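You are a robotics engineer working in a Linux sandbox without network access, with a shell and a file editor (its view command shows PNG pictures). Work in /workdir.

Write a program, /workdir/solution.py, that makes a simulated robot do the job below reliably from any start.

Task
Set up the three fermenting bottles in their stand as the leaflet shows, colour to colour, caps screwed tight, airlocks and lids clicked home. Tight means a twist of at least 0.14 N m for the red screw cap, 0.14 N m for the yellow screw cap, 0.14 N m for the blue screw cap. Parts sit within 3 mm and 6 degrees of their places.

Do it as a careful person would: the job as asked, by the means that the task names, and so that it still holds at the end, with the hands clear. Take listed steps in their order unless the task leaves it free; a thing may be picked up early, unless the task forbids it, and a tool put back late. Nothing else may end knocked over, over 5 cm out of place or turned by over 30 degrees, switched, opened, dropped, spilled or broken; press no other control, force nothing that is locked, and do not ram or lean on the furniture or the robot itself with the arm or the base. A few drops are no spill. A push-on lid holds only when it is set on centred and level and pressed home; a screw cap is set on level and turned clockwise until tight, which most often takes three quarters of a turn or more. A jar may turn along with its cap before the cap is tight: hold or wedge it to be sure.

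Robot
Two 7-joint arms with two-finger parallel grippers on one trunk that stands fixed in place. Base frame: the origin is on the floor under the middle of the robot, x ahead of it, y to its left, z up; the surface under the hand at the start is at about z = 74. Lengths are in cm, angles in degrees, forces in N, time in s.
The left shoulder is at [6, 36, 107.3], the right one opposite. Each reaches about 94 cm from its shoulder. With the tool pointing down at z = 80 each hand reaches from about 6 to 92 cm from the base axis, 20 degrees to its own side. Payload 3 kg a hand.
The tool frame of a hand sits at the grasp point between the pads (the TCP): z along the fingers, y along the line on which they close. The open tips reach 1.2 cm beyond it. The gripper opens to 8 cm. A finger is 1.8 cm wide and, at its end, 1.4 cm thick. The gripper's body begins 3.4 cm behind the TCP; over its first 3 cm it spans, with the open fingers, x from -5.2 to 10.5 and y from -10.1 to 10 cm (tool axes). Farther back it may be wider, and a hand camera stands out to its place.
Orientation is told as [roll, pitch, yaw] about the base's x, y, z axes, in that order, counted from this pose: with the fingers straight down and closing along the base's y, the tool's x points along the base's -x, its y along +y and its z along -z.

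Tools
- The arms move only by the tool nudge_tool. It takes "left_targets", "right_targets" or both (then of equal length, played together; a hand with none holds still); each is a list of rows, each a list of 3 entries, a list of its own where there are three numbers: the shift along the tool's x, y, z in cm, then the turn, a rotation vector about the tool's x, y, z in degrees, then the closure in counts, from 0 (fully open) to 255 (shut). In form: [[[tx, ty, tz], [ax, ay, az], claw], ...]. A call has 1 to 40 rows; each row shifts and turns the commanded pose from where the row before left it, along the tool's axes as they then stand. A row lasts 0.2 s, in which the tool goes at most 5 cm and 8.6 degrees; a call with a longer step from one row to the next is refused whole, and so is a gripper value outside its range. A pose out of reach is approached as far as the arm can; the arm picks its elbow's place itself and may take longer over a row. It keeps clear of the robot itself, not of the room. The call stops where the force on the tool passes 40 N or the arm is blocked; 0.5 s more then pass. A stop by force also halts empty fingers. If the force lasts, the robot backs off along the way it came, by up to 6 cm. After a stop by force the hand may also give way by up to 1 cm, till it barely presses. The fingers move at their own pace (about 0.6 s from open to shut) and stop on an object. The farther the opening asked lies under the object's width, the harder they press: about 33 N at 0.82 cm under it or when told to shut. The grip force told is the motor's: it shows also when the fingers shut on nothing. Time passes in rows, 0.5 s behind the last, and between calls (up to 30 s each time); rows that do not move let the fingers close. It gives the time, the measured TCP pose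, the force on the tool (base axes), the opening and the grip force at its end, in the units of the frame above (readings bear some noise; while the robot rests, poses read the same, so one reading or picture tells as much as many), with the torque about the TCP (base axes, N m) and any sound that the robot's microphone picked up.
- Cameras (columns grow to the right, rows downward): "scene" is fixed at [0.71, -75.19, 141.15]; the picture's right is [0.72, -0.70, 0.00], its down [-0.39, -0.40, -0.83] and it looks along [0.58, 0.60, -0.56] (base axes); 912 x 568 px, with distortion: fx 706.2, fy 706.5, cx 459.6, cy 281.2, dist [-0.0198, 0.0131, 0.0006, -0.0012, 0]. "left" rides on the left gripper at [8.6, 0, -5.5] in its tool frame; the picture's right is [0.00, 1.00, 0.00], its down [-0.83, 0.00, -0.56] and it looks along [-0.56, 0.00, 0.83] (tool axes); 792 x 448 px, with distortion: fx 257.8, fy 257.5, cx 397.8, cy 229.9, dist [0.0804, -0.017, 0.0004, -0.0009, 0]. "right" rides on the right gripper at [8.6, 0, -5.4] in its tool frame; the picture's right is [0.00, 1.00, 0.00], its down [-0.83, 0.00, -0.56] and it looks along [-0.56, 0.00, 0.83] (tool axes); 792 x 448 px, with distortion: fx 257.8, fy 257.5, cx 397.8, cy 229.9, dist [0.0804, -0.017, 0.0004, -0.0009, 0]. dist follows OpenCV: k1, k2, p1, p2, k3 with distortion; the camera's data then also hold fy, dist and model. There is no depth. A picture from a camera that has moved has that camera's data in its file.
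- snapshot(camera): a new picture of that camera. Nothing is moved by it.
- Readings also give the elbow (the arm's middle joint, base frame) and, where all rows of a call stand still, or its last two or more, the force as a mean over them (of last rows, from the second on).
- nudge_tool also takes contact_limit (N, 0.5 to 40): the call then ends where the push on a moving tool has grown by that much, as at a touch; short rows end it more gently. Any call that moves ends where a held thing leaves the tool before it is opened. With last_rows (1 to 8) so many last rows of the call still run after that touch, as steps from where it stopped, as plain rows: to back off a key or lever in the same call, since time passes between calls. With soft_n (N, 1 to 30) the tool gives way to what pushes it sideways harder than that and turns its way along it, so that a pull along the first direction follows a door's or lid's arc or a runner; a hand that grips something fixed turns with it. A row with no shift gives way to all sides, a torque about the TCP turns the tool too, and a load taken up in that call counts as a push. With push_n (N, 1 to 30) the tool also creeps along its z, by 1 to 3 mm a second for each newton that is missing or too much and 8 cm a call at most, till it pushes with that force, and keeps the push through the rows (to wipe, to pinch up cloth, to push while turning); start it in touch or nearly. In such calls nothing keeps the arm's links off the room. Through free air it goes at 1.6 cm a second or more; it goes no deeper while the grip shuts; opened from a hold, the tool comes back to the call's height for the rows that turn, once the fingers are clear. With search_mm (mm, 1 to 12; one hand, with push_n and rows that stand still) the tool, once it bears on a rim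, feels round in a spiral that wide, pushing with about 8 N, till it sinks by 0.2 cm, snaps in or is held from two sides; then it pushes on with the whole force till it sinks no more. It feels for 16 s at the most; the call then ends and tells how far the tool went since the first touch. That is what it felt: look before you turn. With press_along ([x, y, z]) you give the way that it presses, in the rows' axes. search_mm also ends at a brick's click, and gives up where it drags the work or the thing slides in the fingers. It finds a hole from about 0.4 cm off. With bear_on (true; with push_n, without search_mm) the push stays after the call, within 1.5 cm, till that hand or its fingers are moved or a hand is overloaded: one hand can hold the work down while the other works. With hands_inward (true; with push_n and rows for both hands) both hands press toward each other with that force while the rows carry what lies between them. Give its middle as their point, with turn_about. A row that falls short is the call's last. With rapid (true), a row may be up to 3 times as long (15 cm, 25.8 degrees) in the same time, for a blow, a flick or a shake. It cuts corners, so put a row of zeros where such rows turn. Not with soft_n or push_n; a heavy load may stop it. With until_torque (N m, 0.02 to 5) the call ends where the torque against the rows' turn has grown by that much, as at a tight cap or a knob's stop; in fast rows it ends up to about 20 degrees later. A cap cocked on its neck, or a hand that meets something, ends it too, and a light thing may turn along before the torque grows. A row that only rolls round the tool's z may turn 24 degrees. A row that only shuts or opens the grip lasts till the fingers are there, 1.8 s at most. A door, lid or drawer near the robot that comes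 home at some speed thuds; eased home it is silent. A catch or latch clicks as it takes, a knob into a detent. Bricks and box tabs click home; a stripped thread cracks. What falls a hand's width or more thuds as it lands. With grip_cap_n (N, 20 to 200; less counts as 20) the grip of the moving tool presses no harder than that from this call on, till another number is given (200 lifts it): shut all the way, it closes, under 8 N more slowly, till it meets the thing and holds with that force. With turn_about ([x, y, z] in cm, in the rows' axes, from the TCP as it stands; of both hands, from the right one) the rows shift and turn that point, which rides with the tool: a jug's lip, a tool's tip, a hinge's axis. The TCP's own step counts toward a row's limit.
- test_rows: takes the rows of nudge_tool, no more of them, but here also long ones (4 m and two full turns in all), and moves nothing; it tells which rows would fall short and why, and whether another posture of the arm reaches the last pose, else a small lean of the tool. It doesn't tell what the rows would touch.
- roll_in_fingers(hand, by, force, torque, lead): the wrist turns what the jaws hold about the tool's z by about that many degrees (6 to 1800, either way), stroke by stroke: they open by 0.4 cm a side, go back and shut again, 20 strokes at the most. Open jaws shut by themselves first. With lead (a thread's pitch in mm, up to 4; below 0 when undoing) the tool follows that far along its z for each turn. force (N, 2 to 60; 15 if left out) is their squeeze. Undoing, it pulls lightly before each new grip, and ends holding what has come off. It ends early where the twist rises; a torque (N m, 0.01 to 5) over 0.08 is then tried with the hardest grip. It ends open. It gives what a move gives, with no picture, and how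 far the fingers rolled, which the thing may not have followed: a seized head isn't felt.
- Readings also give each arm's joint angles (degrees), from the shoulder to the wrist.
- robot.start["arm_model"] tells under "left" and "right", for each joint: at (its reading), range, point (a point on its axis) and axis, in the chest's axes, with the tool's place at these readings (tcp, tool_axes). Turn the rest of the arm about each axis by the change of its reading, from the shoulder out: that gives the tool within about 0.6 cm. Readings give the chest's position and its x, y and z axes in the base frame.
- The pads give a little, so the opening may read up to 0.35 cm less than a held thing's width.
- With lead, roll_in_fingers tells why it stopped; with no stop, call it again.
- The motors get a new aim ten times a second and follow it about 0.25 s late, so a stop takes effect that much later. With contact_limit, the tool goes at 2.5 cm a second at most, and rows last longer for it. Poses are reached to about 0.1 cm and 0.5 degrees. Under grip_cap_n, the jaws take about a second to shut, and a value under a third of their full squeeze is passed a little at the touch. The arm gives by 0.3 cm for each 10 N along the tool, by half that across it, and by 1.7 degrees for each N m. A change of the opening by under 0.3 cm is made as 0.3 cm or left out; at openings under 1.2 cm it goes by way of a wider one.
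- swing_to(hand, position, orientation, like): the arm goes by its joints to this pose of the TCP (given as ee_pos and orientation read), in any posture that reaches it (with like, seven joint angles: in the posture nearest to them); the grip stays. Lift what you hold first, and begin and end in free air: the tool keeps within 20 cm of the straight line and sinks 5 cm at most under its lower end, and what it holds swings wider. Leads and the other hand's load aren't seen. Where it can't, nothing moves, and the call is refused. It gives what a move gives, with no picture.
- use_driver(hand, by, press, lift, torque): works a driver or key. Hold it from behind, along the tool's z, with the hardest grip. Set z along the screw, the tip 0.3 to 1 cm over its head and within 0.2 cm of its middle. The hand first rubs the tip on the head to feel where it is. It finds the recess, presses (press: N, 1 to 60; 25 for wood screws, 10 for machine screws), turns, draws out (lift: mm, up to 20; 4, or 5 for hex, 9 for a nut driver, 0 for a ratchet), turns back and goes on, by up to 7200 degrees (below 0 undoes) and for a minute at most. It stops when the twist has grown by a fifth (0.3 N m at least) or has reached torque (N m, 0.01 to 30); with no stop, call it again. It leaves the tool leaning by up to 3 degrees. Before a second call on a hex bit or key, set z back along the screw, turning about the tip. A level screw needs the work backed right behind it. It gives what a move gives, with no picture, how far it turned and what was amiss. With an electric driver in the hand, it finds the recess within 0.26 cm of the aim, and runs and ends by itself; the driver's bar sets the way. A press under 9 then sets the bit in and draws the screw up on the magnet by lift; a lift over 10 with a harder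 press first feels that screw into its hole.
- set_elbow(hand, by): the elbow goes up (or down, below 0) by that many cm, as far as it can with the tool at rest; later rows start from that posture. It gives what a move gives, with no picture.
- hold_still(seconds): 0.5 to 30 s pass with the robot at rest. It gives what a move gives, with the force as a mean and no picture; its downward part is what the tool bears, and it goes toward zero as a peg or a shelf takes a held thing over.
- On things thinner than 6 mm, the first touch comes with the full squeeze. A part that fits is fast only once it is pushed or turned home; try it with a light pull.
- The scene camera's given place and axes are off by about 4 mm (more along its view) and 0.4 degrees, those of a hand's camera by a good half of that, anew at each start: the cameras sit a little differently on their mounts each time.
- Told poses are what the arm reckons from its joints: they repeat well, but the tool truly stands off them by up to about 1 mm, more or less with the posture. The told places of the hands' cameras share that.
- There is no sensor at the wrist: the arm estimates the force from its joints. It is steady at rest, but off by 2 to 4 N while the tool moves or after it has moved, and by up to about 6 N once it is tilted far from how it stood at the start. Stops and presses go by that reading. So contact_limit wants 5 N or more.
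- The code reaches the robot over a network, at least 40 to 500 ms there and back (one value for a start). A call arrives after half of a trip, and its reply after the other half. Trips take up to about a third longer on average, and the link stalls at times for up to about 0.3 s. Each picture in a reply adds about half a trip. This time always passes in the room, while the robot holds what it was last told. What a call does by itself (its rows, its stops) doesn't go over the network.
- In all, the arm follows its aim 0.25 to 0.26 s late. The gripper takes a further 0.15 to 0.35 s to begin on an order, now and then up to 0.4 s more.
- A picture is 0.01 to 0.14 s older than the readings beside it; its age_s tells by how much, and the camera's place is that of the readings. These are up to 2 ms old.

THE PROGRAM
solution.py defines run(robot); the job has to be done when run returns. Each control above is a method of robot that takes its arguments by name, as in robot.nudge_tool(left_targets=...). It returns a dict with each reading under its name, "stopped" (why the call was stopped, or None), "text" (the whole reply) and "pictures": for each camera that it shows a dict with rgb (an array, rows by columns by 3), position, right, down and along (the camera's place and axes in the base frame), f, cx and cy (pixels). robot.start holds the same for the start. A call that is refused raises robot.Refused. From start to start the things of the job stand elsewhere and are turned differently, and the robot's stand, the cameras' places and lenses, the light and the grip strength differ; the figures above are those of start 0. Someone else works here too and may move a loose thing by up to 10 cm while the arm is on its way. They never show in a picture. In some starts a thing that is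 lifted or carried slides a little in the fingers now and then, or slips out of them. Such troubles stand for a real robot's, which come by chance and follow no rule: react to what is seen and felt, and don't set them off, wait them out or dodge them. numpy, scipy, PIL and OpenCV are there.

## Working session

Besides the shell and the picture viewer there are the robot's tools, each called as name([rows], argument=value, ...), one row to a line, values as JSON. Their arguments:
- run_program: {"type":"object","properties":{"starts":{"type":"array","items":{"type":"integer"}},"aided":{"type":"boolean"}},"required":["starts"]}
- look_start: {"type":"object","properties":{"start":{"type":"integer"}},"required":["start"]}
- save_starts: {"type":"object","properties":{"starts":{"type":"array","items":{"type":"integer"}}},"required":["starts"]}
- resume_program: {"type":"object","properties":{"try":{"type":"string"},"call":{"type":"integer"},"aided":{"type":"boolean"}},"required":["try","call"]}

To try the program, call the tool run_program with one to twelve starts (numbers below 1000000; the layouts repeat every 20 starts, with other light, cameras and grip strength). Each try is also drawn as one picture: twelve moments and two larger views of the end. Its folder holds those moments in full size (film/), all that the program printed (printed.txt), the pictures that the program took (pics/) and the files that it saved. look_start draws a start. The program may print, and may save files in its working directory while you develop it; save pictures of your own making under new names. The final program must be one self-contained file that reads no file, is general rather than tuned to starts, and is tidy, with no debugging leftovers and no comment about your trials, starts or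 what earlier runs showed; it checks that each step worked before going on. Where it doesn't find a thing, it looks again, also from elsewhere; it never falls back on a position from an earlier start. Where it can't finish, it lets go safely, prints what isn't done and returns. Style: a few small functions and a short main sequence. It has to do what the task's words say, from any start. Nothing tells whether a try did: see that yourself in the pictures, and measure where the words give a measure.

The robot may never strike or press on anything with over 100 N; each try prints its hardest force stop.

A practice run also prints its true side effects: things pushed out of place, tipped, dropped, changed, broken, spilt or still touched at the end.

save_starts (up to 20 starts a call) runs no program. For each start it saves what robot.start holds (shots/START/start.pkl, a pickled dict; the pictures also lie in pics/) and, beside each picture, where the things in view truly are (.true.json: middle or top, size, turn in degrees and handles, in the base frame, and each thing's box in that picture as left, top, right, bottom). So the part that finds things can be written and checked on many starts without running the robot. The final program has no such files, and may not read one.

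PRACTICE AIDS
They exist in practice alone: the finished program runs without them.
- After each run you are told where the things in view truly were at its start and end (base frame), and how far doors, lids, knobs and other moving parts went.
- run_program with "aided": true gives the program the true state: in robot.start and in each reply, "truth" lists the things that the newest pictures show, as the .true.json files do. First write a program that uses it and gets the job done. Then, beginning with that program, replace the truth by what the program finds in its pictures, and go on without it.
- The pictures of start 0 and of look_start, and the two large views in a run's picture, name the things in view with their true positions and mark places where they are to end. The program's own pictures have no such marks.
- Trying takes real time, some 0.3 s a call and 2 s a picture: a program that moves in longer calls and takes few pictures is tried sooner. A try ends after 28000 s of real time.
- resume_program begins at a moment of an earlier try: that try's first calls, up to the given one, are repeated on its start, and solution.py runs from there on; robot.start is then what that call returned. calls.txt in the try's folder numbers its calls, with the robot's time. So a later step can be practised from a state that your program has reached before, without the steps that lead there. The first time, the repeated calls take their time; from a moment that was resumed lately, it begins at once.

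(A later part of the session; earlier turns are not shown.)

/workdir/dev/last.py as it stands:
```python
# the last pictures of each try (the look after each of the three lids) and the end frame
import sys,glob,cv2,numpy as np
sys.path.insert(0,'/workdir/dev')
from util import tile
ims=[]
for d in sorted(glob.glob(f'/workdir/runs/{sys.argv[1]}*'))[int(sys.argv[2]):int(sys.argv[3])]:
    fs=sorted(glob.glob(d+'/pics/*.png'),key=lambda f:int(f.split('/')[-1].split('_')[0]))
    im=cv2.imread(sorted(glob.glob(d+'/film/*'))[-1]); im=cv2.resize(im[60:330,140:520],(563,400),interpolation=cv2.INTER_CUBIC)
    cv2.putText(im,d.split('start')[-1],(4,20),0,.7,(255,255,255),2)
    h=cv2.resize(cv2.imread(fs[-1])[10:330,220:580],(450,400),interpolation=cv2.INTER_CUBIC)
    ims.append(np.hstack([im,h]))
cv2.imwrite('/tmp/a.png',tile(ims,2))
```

run_program(starts=[410,431,452,473,494,515,536,557,578,599], aided=false)

```text
start 410: the program ran to its end; ended at 1682 s after 888 calls; force stops 0; side effects: none; picture: runs/032_start410/film.png
truly, at the start (base frame, cm): bottle stand middle [61.3, 4.3, 75.5], turned -177.0 degrees; red brew bottle middle [82.3, 30.7, 80.3], turned 63.0 degrees; red neck ring middle [71.1, 33.7, 74.5], turned 73.0 degrees; airlock bell middle [55.0, -12.8, 75.5], turned -44.0 degrees; yellow brew bottle middle [68.3, 19.3, 80.3], turned 84.0 degrees; yellow neck ring middle [59.9, 21.0, 74.5], turned -54.0 degrees; airlock bell middle [52.7, -7.1, 75.5], turned 41.0 degrees; blue brew bottle middle [50.7, 24.5, 80.3], turned 106.0 degrees; blue neck ring middle [64.2, 40.4, 74.5], turned -166.0 degrees; airlock bell middle [47.5, -19.0, 75.5], turned -95.0 degrees; red screw cap middle [63.7, 28.4, 75.1], turned -100.0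 degrees; red airlock middle [47.0, -25.5, 75.5], turned 144.0 degrees; red vented lid middle [60.1, -34.5, 75.0], turned -178.0 degrees; yellow screw cap middle [55.7, 13.9, 75.1], turned 14.0 degrees; yellow airlock middle [63.6, -44.9, 75.5], turned 86.0 degrees; yellow vented lid middle [79.1, -42.3, 75.0], turned 109.0 degrees
truly, at the end (base frame, cm): bottle stand middle [61.4, 4.3, 75.5], turned -177.0 degrees; red brew bottle middle [69.4, 4.8, 81.3], turned 52.0 degrees; red neck ring middle [69.5, 4.7, 85.2], turned 142.0 degrees; airlock bell middle [53.5, 3.7, 91.6], turned -35.0 degrees; yellow brew bottle middle [61.5, 4.2, 81.3], turned 111.0 degrees; yellow neck ring middle [61.4, 4.2, 85.2], turned -67.0 degrees; airlock bell middle [69.5, 4.9, 91.6], turned 1.0 degrees; blue brew bottle middle [53.5, 3.8, 81.3], turned 114.0 degrees; blue neck ring middle [53.5, 3.8, 85.2], turned -90.0 degrees; airlock bell middle [61.3, 4.1, 91.6], turned -66.0 degrees; red screw cap middle [69.4, 4.8, 87.4], turned 167.0 degrees; red airlock middle [69.4, 4.8, 89.8], turned -80.0 degrees; red vented lid middle [69.4, 4.8, 92.6], turned -58.0 degrees; yellow screw cap middle [61.5, 4.2, 87.4], turned -99.0 degrees; yellow airlock middle [61.5, 4.2, 89.8], turned -90.0 degrees; yellow vented lid middle [61.5, 4.2, 92.6], turned 59.0 degrees
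the yellow cap is tight (0.26 N m)
the red cap slipped out of the fingers; looking again
the red cap is tight (0.38 N m)
the blue cap is tight (0.30 N m)
the white bell slipped out of the fingers; looking again
the white bell is not on its seat; looking again

start 431: the program ran to its end; ended at 1433 s after 794 calls; force stops 0; side effects: none; picture: runs/032_start431/film.png
truly, at the start (base frame, cm): bottle stand middle [60.7, -3.9, 75.5], turned -140.0 degrees; red brew bottle middle [52.6, 15.5, 80.3], turned -178.0 degrees; red neck ring middle [74.7, 42.9, 74.5], turned 20.0 degrees; airlock bell middle [53.4, -26.7, 75.5], turned 44.0 degrees; yellow brew bottle middle [58.9, 40.1, 80.3], turned 103.0 degrees; yellow neck ring middle [60.6, 14.3, 74.5], turned 60.0 degrees; airlock bell middle [50.2, -20.1, 75.5], turned -78.0 degrees; blue brew bottle middle [84.7, 35.7, 80.3], turned -26.0 degrees; blue neck ring middle [70.1, 20.5, 74.5], turned -146.0 degrees; airlock bell middle [72.1, -18.7, 75.5], turned -15.0 degrees; red screw cap middle [53.0, 27.9, 75.1], turned 179.0 degrees; red airlock middle [53.1, -39.2, 75.5], turned -156.0 degrees; red vented lid middle [63.6, -35.9, 75.0], turned -61.0 degrees; yellow screw cap middle [48.6, 37.3, 75.1], turned -65.0 degrees; yellow airlock middle [51.7, -32.0, 75.5], turned -176.0 degrees; yellow vented lid middle [65.3, -19.5, 75.0], turned 27.0 degrees
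truly, at the end (base frame, cm): bottle stand middle [60.8, -3.9, 75.5], turned -140.0 degrees; red brew bottle middle [67.1, 1.2, 81.3], turned -125.0 degrees; red neck ring middle [67.1, 1.2, 85.2], turned 42.0 degrees; yellow brew bottle middle [60.9, -3.9, 81.3], turned 115.0 degrees; yellow neck ring middle [60.9, -3.8, 85.2], turned 115.0 degrees; blue brew bottle middle [54.8, -9.1, 81.3], turned -85.0 degrees; blue neck ring middle [54.8, -9.2, 85.2], turned -106.0 degrees; airlock bell middle [60.9, -3.9, 91.6], turned 24.0 degrees; red screw cap middle [67.1, 1.2, 87.4], turned -7.0 degrees; red airlock middle [67.1, 1.2, 89.8], turned 93.0 degrees; red vented lid middle [67.1, 1.2, 92.6], turned 0.0 degrees; yellow screw cap middle [60.9, -3.9, 87.4], turned 98.0 degrees; yellow airlock middle [60.9, -3.9, 89.8], turned -37.0 degrees; yellow vented lid middle [60.9, -3.9, 92.6], turned 117.0 degrees; blue screw cap middle [54.8, -9.1, 87.4], turned -54.0 degrees; blue airlock middle [54.8, -9.1, 89.8], turned -90.0 degrees
the yellow cap is tight (0.25 N m)
the red cap is tight (0.27 N m)
the blue cap is tight (0.17 N m)

start 452: the program ran to its end; ended at 1575 s after 824 calls; force stops 0; side effects: none; picture: runs/032_start452/film.png
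truly, at the start (base frame, cm): bottle stand middle [52.9, -2.9, 75.5], turned -175.0 degrees; red brew bottle middle [58.0, 8.7, 80.3], turned 81.0 degrees; red neck ring middle [43.6, 42.2, 74.5], turned 104.0 degrees; airlock bell middle [53.5, -25.6, 75.5], turned 166.0 degrees; yellow brew bottle middle [64.6, 33.4, 80.3], turned -70.0 degrees; yellow neck ring middle [42.9, 34.0, 74.5], turned -102.0 degrees; airlock bell middle [44.9, -35.1, 75.5], turned -50.0 degrees; blue brew bottle middle [62.0, 23.9, 80.3], turned 162.0 degrees; blue neck ring middle [48.5, 20.1, 74.5], turned 3.0 degrees; airlock bell middle [49.8, -37.2, 75.5], turned 140.0 degrees; red screw cap middle [65.4, 13.8, 75.1], turned 76.0 degrees; red airlock middle [79.9, -40.3, 75.5], turned -159.0 degrees; red vented lid middle [47.7, -12.9, 75.0], turned -159.0 degrees; yellow screw cap middle [54.3, 34.4, 75.1], turned -167.0 degrees; yellow airlock middle [57.7, -47.2, 75.5], turned -173.0 degrees; yellow vented lid middle [76.9, -33.5, 75.0], turned 177.0 degrees
truly, at the end (base frame, cm): bottle stand middle [53.0, -3.0, 75.5], turned -176.0 degrees; red brew bottle middle [61.1, -2.4, 81.3], turned 120.0 degrees; red neck ring middle [61.0, -2.4, 85.2], turned 163.0 degrees; airlock bell middle [53.0, -3.0, 91.6], turned -143.0 degrees; yellow brew bottle middle [53.1, -3.1, 81.3], turned -46.0 degrees; yellow neck ring middle [53.0, -3.0, 85.2], turned -47.0 degrees; blue brew bottle middle [45.1, -3.7, 81.3], turned 163.0 degrees; blue neck ring middle [45.1, -3.7, 85.2], turned 20.0 degrees; red screw cap middle [61.1, -2.4, 87.4], turned -25.0 degrees; red airlock middle [61.1, -2.4, 89.8], turned 48.0 degrees; red vented lid middle [61.1, -2.4, 92.6], turned -5.0 degrees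; yellow screw cap middle [53.1, -3.1, 87.4], turned 58.0 degrees; yellow airlock middle [53.1, -3.1, 89.8], turned -80.0 degrees; yellow vented lid middle [53.1, -3.1, 92.6], turned -173.0 degrees; blue screw cap middle [45.1, -3.7, 87.4], turned -3.0 degrees; blue airlock middle [45.1, -3.7, 89.8], turned -45.0 degrees
the yellow cap is tight (0.25 N m)
the red cap is tight (0.33 N m)
the blue cap is tight (0.35 N m)
the blue airlock is not where it was; looking again

start 473: the program ran to its end; ended at 1389 s after 813 calls; force stops 0; side effects: none; picture: runs/032_start473/film.png
truly, at the start (base frame, cm): bottle stand middle [46.3, -12.4, 75.5], turned -36.0 degrees; red brew bottle middle [47.6, 22.6, 80.3], turned 94.0 degrees; red neck ring middle [48.7, 35.3, 74.5], turned 89.0 degrees; airlock bell middle [70.3, -47.7, 75.5], turned -9.0 degrees; yellow brew bottle middle [64.9, 36.6, 80.3], turned -164.0 degrees; yellow neck ring middle [56.5, 10.8, 74.5], turned 134.0 degrees; airlock bell middle [54.2, -33.2, 75.5], turned -129.0 degrees; blue brew bottle middle [68.5, 21.7, 80.3], turned 49.0 degrees; blue neck ring middle [58.9, 20.3, 74.5], turned -99.0 degrees; airlock bell middle [62.5, -5.9, 75.5], turned 74.0 degrees; red screw cap middle [50.9, 29.0, 75.1], turned -89.0 degrees; red airlock middle [57.5, -42.5, 75.5], turned 66.0 degrees; red vented lid middle [47.9, -33.7, 75.0], turned -83.0 degrees; yellow screw cap middle [38.7, 15.8, 75.1], turned 106.0 degrees; yellow airlock middle [49.7, -45.3, 75.5], turned 42.0 degrees; yellow vented lid middle [43.4, -27.5, 75.0], turned 152.0 degrees
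truly, at the end (base frame, cm): bottle stand middle [46.4, -12.4, 75.5], turned -36.0 degrees; red brew bottle middle [40.0, -7.7, 81.3], turned 131.0 degrees; red neck ring middle [40.0, -7.7, 85.2], turned 125.0 degrees; yellow brew bottle middle [46.5, -12.5, 81.3], turned -163.0 degrees; yellow neck ring middle [46.5, -12.5, 85.2], turned 159.0 degrees; airlock bell middle [40.0, -7.7, 91.6], turned -40.0 degrees; blue brew bottle middle [53.0, -17.2, 81.3], turned 63.0 degrees; blue neck ring middle [53.1, -17.1, 85.2], turned -48.0 degrees; airlock bell middle [53.0, -17.3, 91.6], turned 14.0 degrees; red screw cap middle [40.0, -7.7, 87.4], turned 106.0 degrees; red airlock middle [40.0, -7.7, 89.8], turned 56.0 degrees; red vented lid middle [40.0, -7.7, 92.6], turned 7.0 degrees; yellow screw cap middle [46.5, -12.5, 87.4], turned -12.0 degrees; yellow airlock middle [46.5, -12.5, 89.8], turned -81.0 degrees; yellow vented lid middle [46.5, -12.5, 92.6], turned -178.0 degrees; blue screw cap middle [53.0, -17.2, 87.4], turned 168.0 degrees
the yellow cap is tight (0.25 N m)
the red cap is tight (0.22 N m)
the blue cap is tight (0.19 N m)
no hand could grasp the red airlock; looking again

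start 494: the program ran to its end; ended at 1481 s after 842 calls; force stops 0; side effects: none; picture: runs/032_start494/film.png
truly, at the start (base frame, cm): bottle stand middle [49.6, -11.4, 75.5], turned 102.0 degrees; red brew bottle middle [58.0, 16.3, 80.3], turned 165.0 degrees; red neck ring middle [39.0, 11.0, 74.5], turned -156.0 degrees; airlock bell middle [45.0, -29.1, 75.5], turned 24.0 degrees; yellow brew bottle middle [36.7, 28.8, 80.3], turned -178.0 degrees; yellow neck ring middle [36.6, -19.9, 74.5], turned 35.0 degrees; airlock bell middle [69.6, -36.2, 75.5], turned 96.0 degrees; blue brew bottle middle [71.5, 23.8, 80.3], turned -56.0 degrees; blue neck ring middle [51.2, 7.7, 74.5], turned -116.0 degrees; airlock bell middle [43.9, -49.6, 75.5], turned 129.0 degrees; red screw cap middle [60.7, 3.0, 75.1], turned -88.0 degrees; red airlock middle [49.7, -44.0, 75.5], turned -2.0 degrees; red vented lid middle [39.1, -55.8, 75.0], turned -157.0 degrees; yellow screw cap middle [36.4, -8.5, 75.1], turned -81.0 degrees; yellow airlock middle [54.6, -36.6, 75.5], turned 151.0 degrees; yellow vented lid middle [38.7, -39.5, 75.0], turned 51.0 degrees
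truly, at the end (base frame, cm): bottle stand middle [49.7, -11.5, 75.5], turned 102.0 degrees; red brew bottle middle [51.5, -19.3, 81.3], turned -97.0 degrees; red neck ring middle [51.6, -19.3, 85.2], turned -38.0 degrees; airlock bell middle [51.5, -19.3, 91.6], turned 144.0 degrees; yellow brew bottle middle [49.8, -11.5, 81.3], turned 157.0 degrees; yellow neck ring middle [49.8, -11.6, 85.2], turned 98.0 degrees; blue brew bottle middle [48.1, -3.6, 81.3], turned -10.0 degrees; blue neck ring middle [48.2, -3.6, 85.2], turned -40.0 degrees; airlock bell middle [50.0, -11.5, 91.6], turned -142.0 degrees; red screw cap middle [51.5, -19.3, 87.4], turned 167.0 degrees; red airlock middle [51.5, -19.3, 89.8], turned -58.0 degrees; red vented lid middle [51.5, -19.3, 92.6], turned -57.0 degrees; yellow screw cap middle [49.8, -11.5, 87.4], turned 176.0 degrees; yellow airlock middle [49.8, -11.5, 89.8], turned -19.0 degrees; yellow vented lid middle [49.8, -11.5, 92.6], turned 121.0 degrees; blue screw cap middle [48.1, -3.6, 87.4], turned 145.0 degrees
the yellow cap is tight (0.19 N m)
the red cap is not where it was; looking again
the red cap is tight (0.20 N m)
the blue cap is tight (0.22 N m)

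start 515: the program ran to its end; ended at 1542 s after 916 calls; force stops 2, the hardest at 40 N; side effects: none; picture: runs/032_start515/film.png
truly, at the start (base frame, cm): bottle stand middle [57.3, -11.7, 75.5], turned -86.0 degrees; red brew bottle middle [75.3, 19.6, 80.3], turned -98.0 degrees; red neck ring middle [55.2, 16.4, 74.5], turned -58.0 degrees; airlock bell middle [60.1, -34.2, 75.5], turned 51.0 degrees; yellow brew bottle middle [67.9, 28.7, 80.3], turned 151.0 degrees; yellow neck ring middle [44.1, 29.9, 74.5], turned -179.0 degrees; airlock bell middle [47.5, -41.9, 75.5], turned 77.0 degrees; blue brew bottle middle [52.3, 7.8, 80.3], turned -96.0 degrees; blue neck ring middle [44.7, 11.4, 74.5], turned -65.0 degrees; airlock bell middle [76.5, -46.1, 75.5], turned -42.0 degrees; red screw cap middle [58.1, 29.4, 75.1], turned 104.0 degrees; red airlock middle [54.9, -47.9, 75.5], turned -160.0 degrees; red vented lid middle [67.7, -11.6, 75.0], turned 174.0 degrees; yellow screw cap middle [77.5, 28.2, 75.1], turned 89.0 degrees; yellow airlock middle [74.2, -37.6, 75.5], turned 114.0 degrees; yellow vented lid middle [67.5, -30.6, 75.0], turned -146.0 degrees
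truly, at the end (base frame, cm): bottle stand middle [57.3, -11.8, 75.5], turned -86.0 degrees; red brew bottle middle [56.8, -3.8, 81.3], turned -65.0 degrees; red neck ring middle [56.9, -3.8, 85.2], turned -44.0 degrees; yellow brew bottle middle [57.3, -11.8, 81.3], turned -174.0 degrees; yellow neck ring middle [57.3, -11.8, 85.2], turned -163.0 degrees; blue brew bottle middle [58.0, -19.8, 81.3], turned -67.0 degrees; blue neck ring middle [58.0, -19.9, 85.2], turned -28.0 degrees; airlock bell middle [57.3, -11.8, 91.6], turned -2.0 degrees; red screw cap middle [56.8, -3.8, 87.4], turned -123.0 degrees; red airlock middle [56.8, -3.8, 89.8], turned 77.0 degrees; red vented lid middle [56.8, -3.8, 92.6], turned 84.0 degrees; yellow screw cap middle [57.3, -11.8, 87.4], turned -64.0 degrees; yellow airlock middle [57.3, -11.8, 89.8], turned -53.0 degrees; yellow vented lid middle [57.3, -11.8, 92.6], turned -46.0 degrees; blue screw cap middle [58.0, -19.8, 87.4], turned 57.0 degrees; blue airlock middle [58.0, -19.8, 89.8], turned 54.0 degrees
the yellow cap is tight (0.34 N m)
the red cap is tight (0.38 N m)
the blue cap is tight (0.24 N m)
something is in the way of the blue airlock; looking again
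something is in the way of the blue airlock; looking again
no hand could grasp the blue airlock; looking again

start 536: the program ran to its end; ended at 1815 s after 967 calls; force stops 0; side effects: none; picture: runs/032_start536/film.png
truly, at the start (base frame, cm): bottle stand middle [58.0, 2.9, 75.5], turned -89.0 degrees; red brew bottle middle [74.9, 44.7, 80.3], turned -65.0 degrees; red neck ring middle [42.1, 42.8, 74.5], turned 175.0 degrees; airlock bell middle [54.6, -20.4, 75.5], turned 71.0 degrees; yellow brew bottle middle [58.4, 36.5, 80.3], turned 147.0 degrees; yellow neck ring middle [67.5, 4.2, 74.5], turned 161.0 degrees; airlock bell middle [42.7, -2.6, 75.5], turned 82.0 degrees; blue brew bottle middle [45.9, 8.3, 80.3], turned 76.0 degrees; blue neck ring middle [77.0, 30.8, 74.5], turned 135.0 degrees; airlock bell middle [48.7, -26.8, 75.5], turned 124.0 degrees; red screw cap middle [48.2, -3.3, 75.1], turned -135.0 degrees; red airlock middle [75.4, -25.2, 75.5], turned 75.0 degrees; red vented lid middle [53.7, -36.5, 75.0], turned 142.0 degrees; yellow screw cap middle [65.0, 23.2, 75.1], turned 123.0 degrees; yellow airlock middle [46.3, -17.9, 75.5], turned -70.0 degrees; yellow vented lid middle [66.2, -17.1, 75.0], turned 117.0 degrees
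truly, at the end (base frame, cm): bottle stand middle [58.0, -4.1, 75.5], turned -91.0 degrees; red brew bottle middle [58.2, 3.9, 81.3], turned -56.0 degrees; red neck ring middle [58.2, 3.8, 85.2], turned -86.0 degrees; yellow brew bottle middle [58.0, -4.1, 81.3], turned 153.0 degrees; yellow neck ring middle [58.0, -4.1, 85.2], turned 137.0 degrees; airlock bell middle [58.0, -4.2, 91.6], turned 52.0 degrees; blue brew bottle middle [57.9, -12.2, 81.3], turned 103.0 degrees; blue neck ring middle [57.8, -12.2, 85.2], turned 163.0 degrees; yellow screw cap middle [58.0, -4.1, 87.4], turned -52.0 degrees; yellow airlock middle [58.0, -4.1, 89.8], turned -75.0 degrees; yellow vented lid middle [58.0, -4.1, 92.6], turned 157.0 degrees; blue screw cap middle [57.9, -12.2, 87.4], turned 86.0 degrees; blue airlock middle [57.9, -12.2, 89.8], turned -70.0 degrees; blue vented lid middle [57.9, -12.2, 92.6], turned -4.0 degrees; flask stopper middle [46.5, -64.5, 75.1], turned -90.0 degrees; small flask cup middle [48.0, -73.0, 76.4], turned -90.0 degrees
the yellow bottle does not go in; looking again
the yellow cap is tight (0.33 N m)
the red cap is tight (0.22 N m)
the blue cap is tight (0.21 N m)
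the yellow airlock slipped out of the fingers; looking again

start 557: the program ran to its end; ended at 1929 s after 971 calls; force stops 0; side effects: none; picture: runs/032_start557/film.png
truly, at the start (base frame, cm): bottle stand middle [46.7, -20.2, 75.5], turned -91.0 degrees; red brew bottle middle [63.0, 7.8, 80.3], turned -140.0 degrees; red neck ring middle [33.5, -12.3, 74.5], turned 122.0 degrees; airlock bell middle [56.0, -32.9, 75.5], turned -111.0 degrees; yellow brew bottle middle [67.9, 20.7, 80.3], turned -6.0 degrees; yellow neck ring middle [56.1, -26.7, 74.5], turned 115.0 degrees; airlock bell middle [50.4, -55.6, 75.5], turned -15.0 degrees; blue brew bottle middle [40.1, 3.4, 80.3], turned -1.0 degrees; blue neck ring middle [53.9, 0.8, 74.5], turned 29.0 degrees; airlock bell middle [50.6, -48.0, 75.5], turned 153.0 degrees; red screw cap middle [54.9, 10.7, 75.1], turned 143.0 degrees; red airlock middle [48.1, -41.5, 75.5], turned -116.0 degrees; red vented lid middle [37.5, -19.9, 75.0], turned 123.0 degrees; yellow screw cap middle [49.2, 18.9, 75.1], turned -53.0 degrees; yellow airlock middle [66.5, -67.3, 75.5], turned 23.0 degrees; yellow vented lid middle [32.7, -60.3, 75.0], turned -26.0 degrees
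truly, at the end (base frame, cm): bottle stand middle [46.7, -20.3, 75.5], turned -91.0 degrees; red brew bottle middle [47.0, -12.4, 81.3], turned -174.0 degrees; red neck ring middle [47.0, -12.4, 85.2], turned 127.0 degrees; airlock bell middle [46.7, -28.3, 91.6], turned -61.0 degrees; yellow brew bottle middle [46.7, -20.4, 81.3], turned -4.0 degrees; yellow neck ring middle [46.6, -20.4, 85.2], turned -154.0 degrees; airlock bell middle [46.6, -20.5, 91.6], turned 55.0 degrees; blue brew bottle middle [46.7, -28.3, 81.3], turned 41.0 degrees; blue neck ring middle [46.8, -28.3, 85.2], turned 142.0 degrees; red screw cap middle [47.0, -12.4, 87.4], turned -13.0 degrees; red airlock middle [47.0, -12.4, 89.8], turned 76.0 degrees; red vented lid middle [47.0, -12.4, 92.6], turned -47.0 degrees; yellow screw cap middle [46.7, -20.4, 87.4], turned 138.0 degrees; yellow airlock middle [46.7, -20.4, 89.8], turned 175.0 degrees; yellow vented lid middle [46.7, -20.4, 92.6], turned 54.0 degrees; blue screw cap middle [46.7, -28.3, 87.4], turned -14.0 degrees
the fingers missed the red ring; looking again
the yellow cap is tight (0.15 N m)
the red cap is tight (0.35 N m)
the blue cap is tight (0.23 N m)
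the yellow airlock slipped out of the fingers; looking again

start 578: the program ran to its end; ended at 1802 s after 978 calls; force stops 0; side effects: none; picture: runs/032_start578/film.png
truly, at the start (base frame, cm): bottle stand middle [55.7, 5.4, 75.5], turned -89.0 degrees; red brew bottle middle [71.9, 27.5, 80.3], turned 10.0 degrees; red neck ring middle [65.3, 12.1, 74.5], turned -77.0 degrees; airlock bell middle [73.6, -44.4, 75.5], turned -30.0 degrees; yellow brew bottle middle [43.3, 38.3, 80.3], turned -55.0 degrees; yellow neck ring middle [44.6, 29.6, 74.5], turned -33.0 degrees; airlock bell middle [68.0, -22.2, 75.5], turned 166.0 degrees; blue brew bottle middle [67.5, 39.8, 80.3], turned -179.0 degrees; blue neck ring middle [57.3, 39.6, 74.5], turned 158.0 degrees; airlock bell middle [42.4, -6.5, 75.5], turned 85.0 degrees; red screw cap middle [42.9, 8.9, 75.1], turned -79.0 degrees; red airlock middle [75.7, -28.6, 75.5], turned 85.0 degrees; red vented lid middle [52.7, -48.2, 75.0], turned -73.0 degrees; yellow screw cap middle [57.4, 32.0, 75.1], turned 45.0 degrees; yellow airlock middle [44.3, -17.3, 75.5], turned 113.0 degrees; yellow vented lid middle [55.1, -15.1, 75.0], turned 60.0 degrees
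truly, at the end (base frame, cm): bottle stand middle [55.7, 5.4, 75.5], turned -89.0 degrees; red brew bottle middle [55.4, 13.5, 81.3], turned 51.0 degrees; airlock bell middle [55.8, -2.6, 91.6], turned -84.0 degrees; yellow brew bottle middle [55.7, 5.4, 81.3], turned 103.0 degrees; yellow neck ring middle [55.7, 5.4, 85.2], turned 159.0 degrees; blue brew bottle middle [55.8, -2.7, 81.3], turned -156.0 degrees; blue neck ring middle [55.8, -2.7, 85.2], turned 160.0 degrees; airlock bell middle [55.7, 5.4, 91.6], turned 106.0 degrees; red vented lid middle [55.4, 13.5, 92.6], turned 63.0 degrees; yellow screw cap middle [55.7, 5.4, 87.4], turned 37.0 degrees; yellow airlock middle [55.7, 5.4, 89.8], turned -40.0 degrees; yellow vented lid middle [55.7, 5.4, 92.6], turned 90.0 degrees; blue screw cap middle [55.8, -2.7, 87.4], turned 168.0 degrees; blue airlock middle [55.8, -2.7, 89.8], turned -70.0 degrees; blue vented lid middle [55.8, -2.7, 92.6], turned 71.0 degrees; flask stopper middle [46.5, -69.5, 75.1], turned -90.0 degrees
the yellow cap is tight (0.22 N m)
the red cap is tight (0.15 N m)
the blue cap is tight (0.15 N m)
the white bell slipped out of the fingers; looking again
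the white bell does not rest as it seemed to; looking again
the white bell slipped out of the fingers; looking again

start 599: the program ran to its end; ended at 1400 s after 789 calls; force stops 0; side effects: none; picture: runs/032_start599/film.png
truly, at the start (base frame, cm): bottle stand middle [50.4, -4.4, 75.5], turned -178.0 degrees; red brew bottle middle [52.1, 16.7, 80.3], turned -106.0 degrees; red neck ring middle [35.2, 22.8, 74.5], turned 114.0 degrees; airlock bell middle [52.6, -16.3, 75.5], turned 127.0 degrees; yellow brew bottle middle [65.8, 19.7, 80.3], turned -144.0 degrees; yellow neck ring middle [62.1, 8.7, 74.5], turned -136.0 degrees; airlock bell middle [43.9, -21.9, 75.5], turned -141.0 degrees; blue brew bottle middle [43.4, 22.2, 80.3], turned 77.0 degrees; blue neck ring middle [50.9, 28.1, 74.5], turned 9.0 degrees; airlock bell middle [60.2, -32.2, 75.5], turned -127.0 degrees; red screw cap middle [74.2, 11.9, 75.1], turned 133.0 degrees; red airlock middle [57.6, -22.6, 75.5], turned -3.0 degrees; red vented lid middle [49.6, -28.4, 75.0], turned 72.0 degrees; yellow screw cap middle [45.5, 8.6, 75.1], turned 133.0 degrees; yellow airlock middle [53.5, -38.0, 75.5], turned -63.0 degrees; yellow vented lid middle [46.6, -45.0, 75.0], turned -71.0 degrees
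truly, at the end (base frame, cm): bottle stand middle [50.4, -4.5, 75.5], turned -178.0 degrees; red brew bottle middle [58.5, -4.3, 81.3], turned -94.0 degrees; red neck ring middle [58.4, -4.4, 85.2], turned 95.0 degrees; yellow brew bottle middle [50.5, -4.5, 81.3], turned -102.0 degrees; yellow neck ring middle [50.5, -4.5, 85.2], turned -134.0 degrees; airlock bell middle [50.6, -4.6, 91.6], turned -131.0 degrees; blue brew bottle middle [42.5, -4.8, 81.3], turned 69.0 degrees; blue neck ring middle [42.6, -4.8, 85.2], turned -41.0 degrees; red screw cap middle [58.5, -4.3, 87.4], turned -54.0 degrees; red airlock middle [58.5, -4.3, 89.8], turned 79.0 degrees; red vented lid middle [58.5, -4.3, 92.6], turned 92.0 degrees; yellow screw cap middle [50.5, -4.5, 87.4], turned 15.0 degrees; yellow airlock middle [50.5, -4.5, 89.8], turned -80.0 degrees; yellow vented lid middle [50.5, -4.5, 92.6], turned -35.0 degrees; blue screw cap middle [42.5, -4.8, 87.4], turned 145.0 degrees; blue airlock middle [42.5, -4.8, 89.8], turned -100.0 degrees
the yellow cap is tight (0.25 N m)
the red cap is tight (0.30 N m)
the blue cap is tight (0.21 N m)
the yellow lid is not where it was; looking again
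```

```bash
cd /workdir && export OMP_NUM_THREADS=1 && python dev/last.py 032 0 10; cat runs/032_start515/printed.txt; ls runs/032_start536/film; ls runs/032_start536/pics | sort -n | sed -n 20,60p | tr '\n' ' '
```

```text
the yellow cap is tight (0.34 N m)
the red cap is tight (0.38 N m)
the blue cap is tight (0.24 N m)
something is in the way of the blue airlock; looking again
something is in the way of the blue airlock; looking again
no hand could grasp the blue airlock; looking again
00_0s.png
01_48s.png
02_88s.png
03_188s.png
04_267s.png
05_453s.png
06_625s.png
07_914s.png
08_1074s.png
09_1329s.png
10_1552s.png
11_1815s.png
027_right.png 029_right.json 029_right.png 031_right.json 031_right.png 034_right.json 034_right.png 040_left.json 040_left.png 044_left.json 044_left.png 047_left.json 047_left.png 051_left.json 051_left.png 054_left.json 054_left.png 058_left.json 058_left.png 066_right.json 066_right.png 069_right.json 069_right.png 073_right.json 073_right.png 076_right.json 076_right.png 080_right.json 080_right.png 083_right.json 083_right.png 096_right.json 096_right.png 124_left.json 124_left.png 135_left.json 135_left.png 141_left.json 141_left.png 146_left.json 146_left.png 
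```

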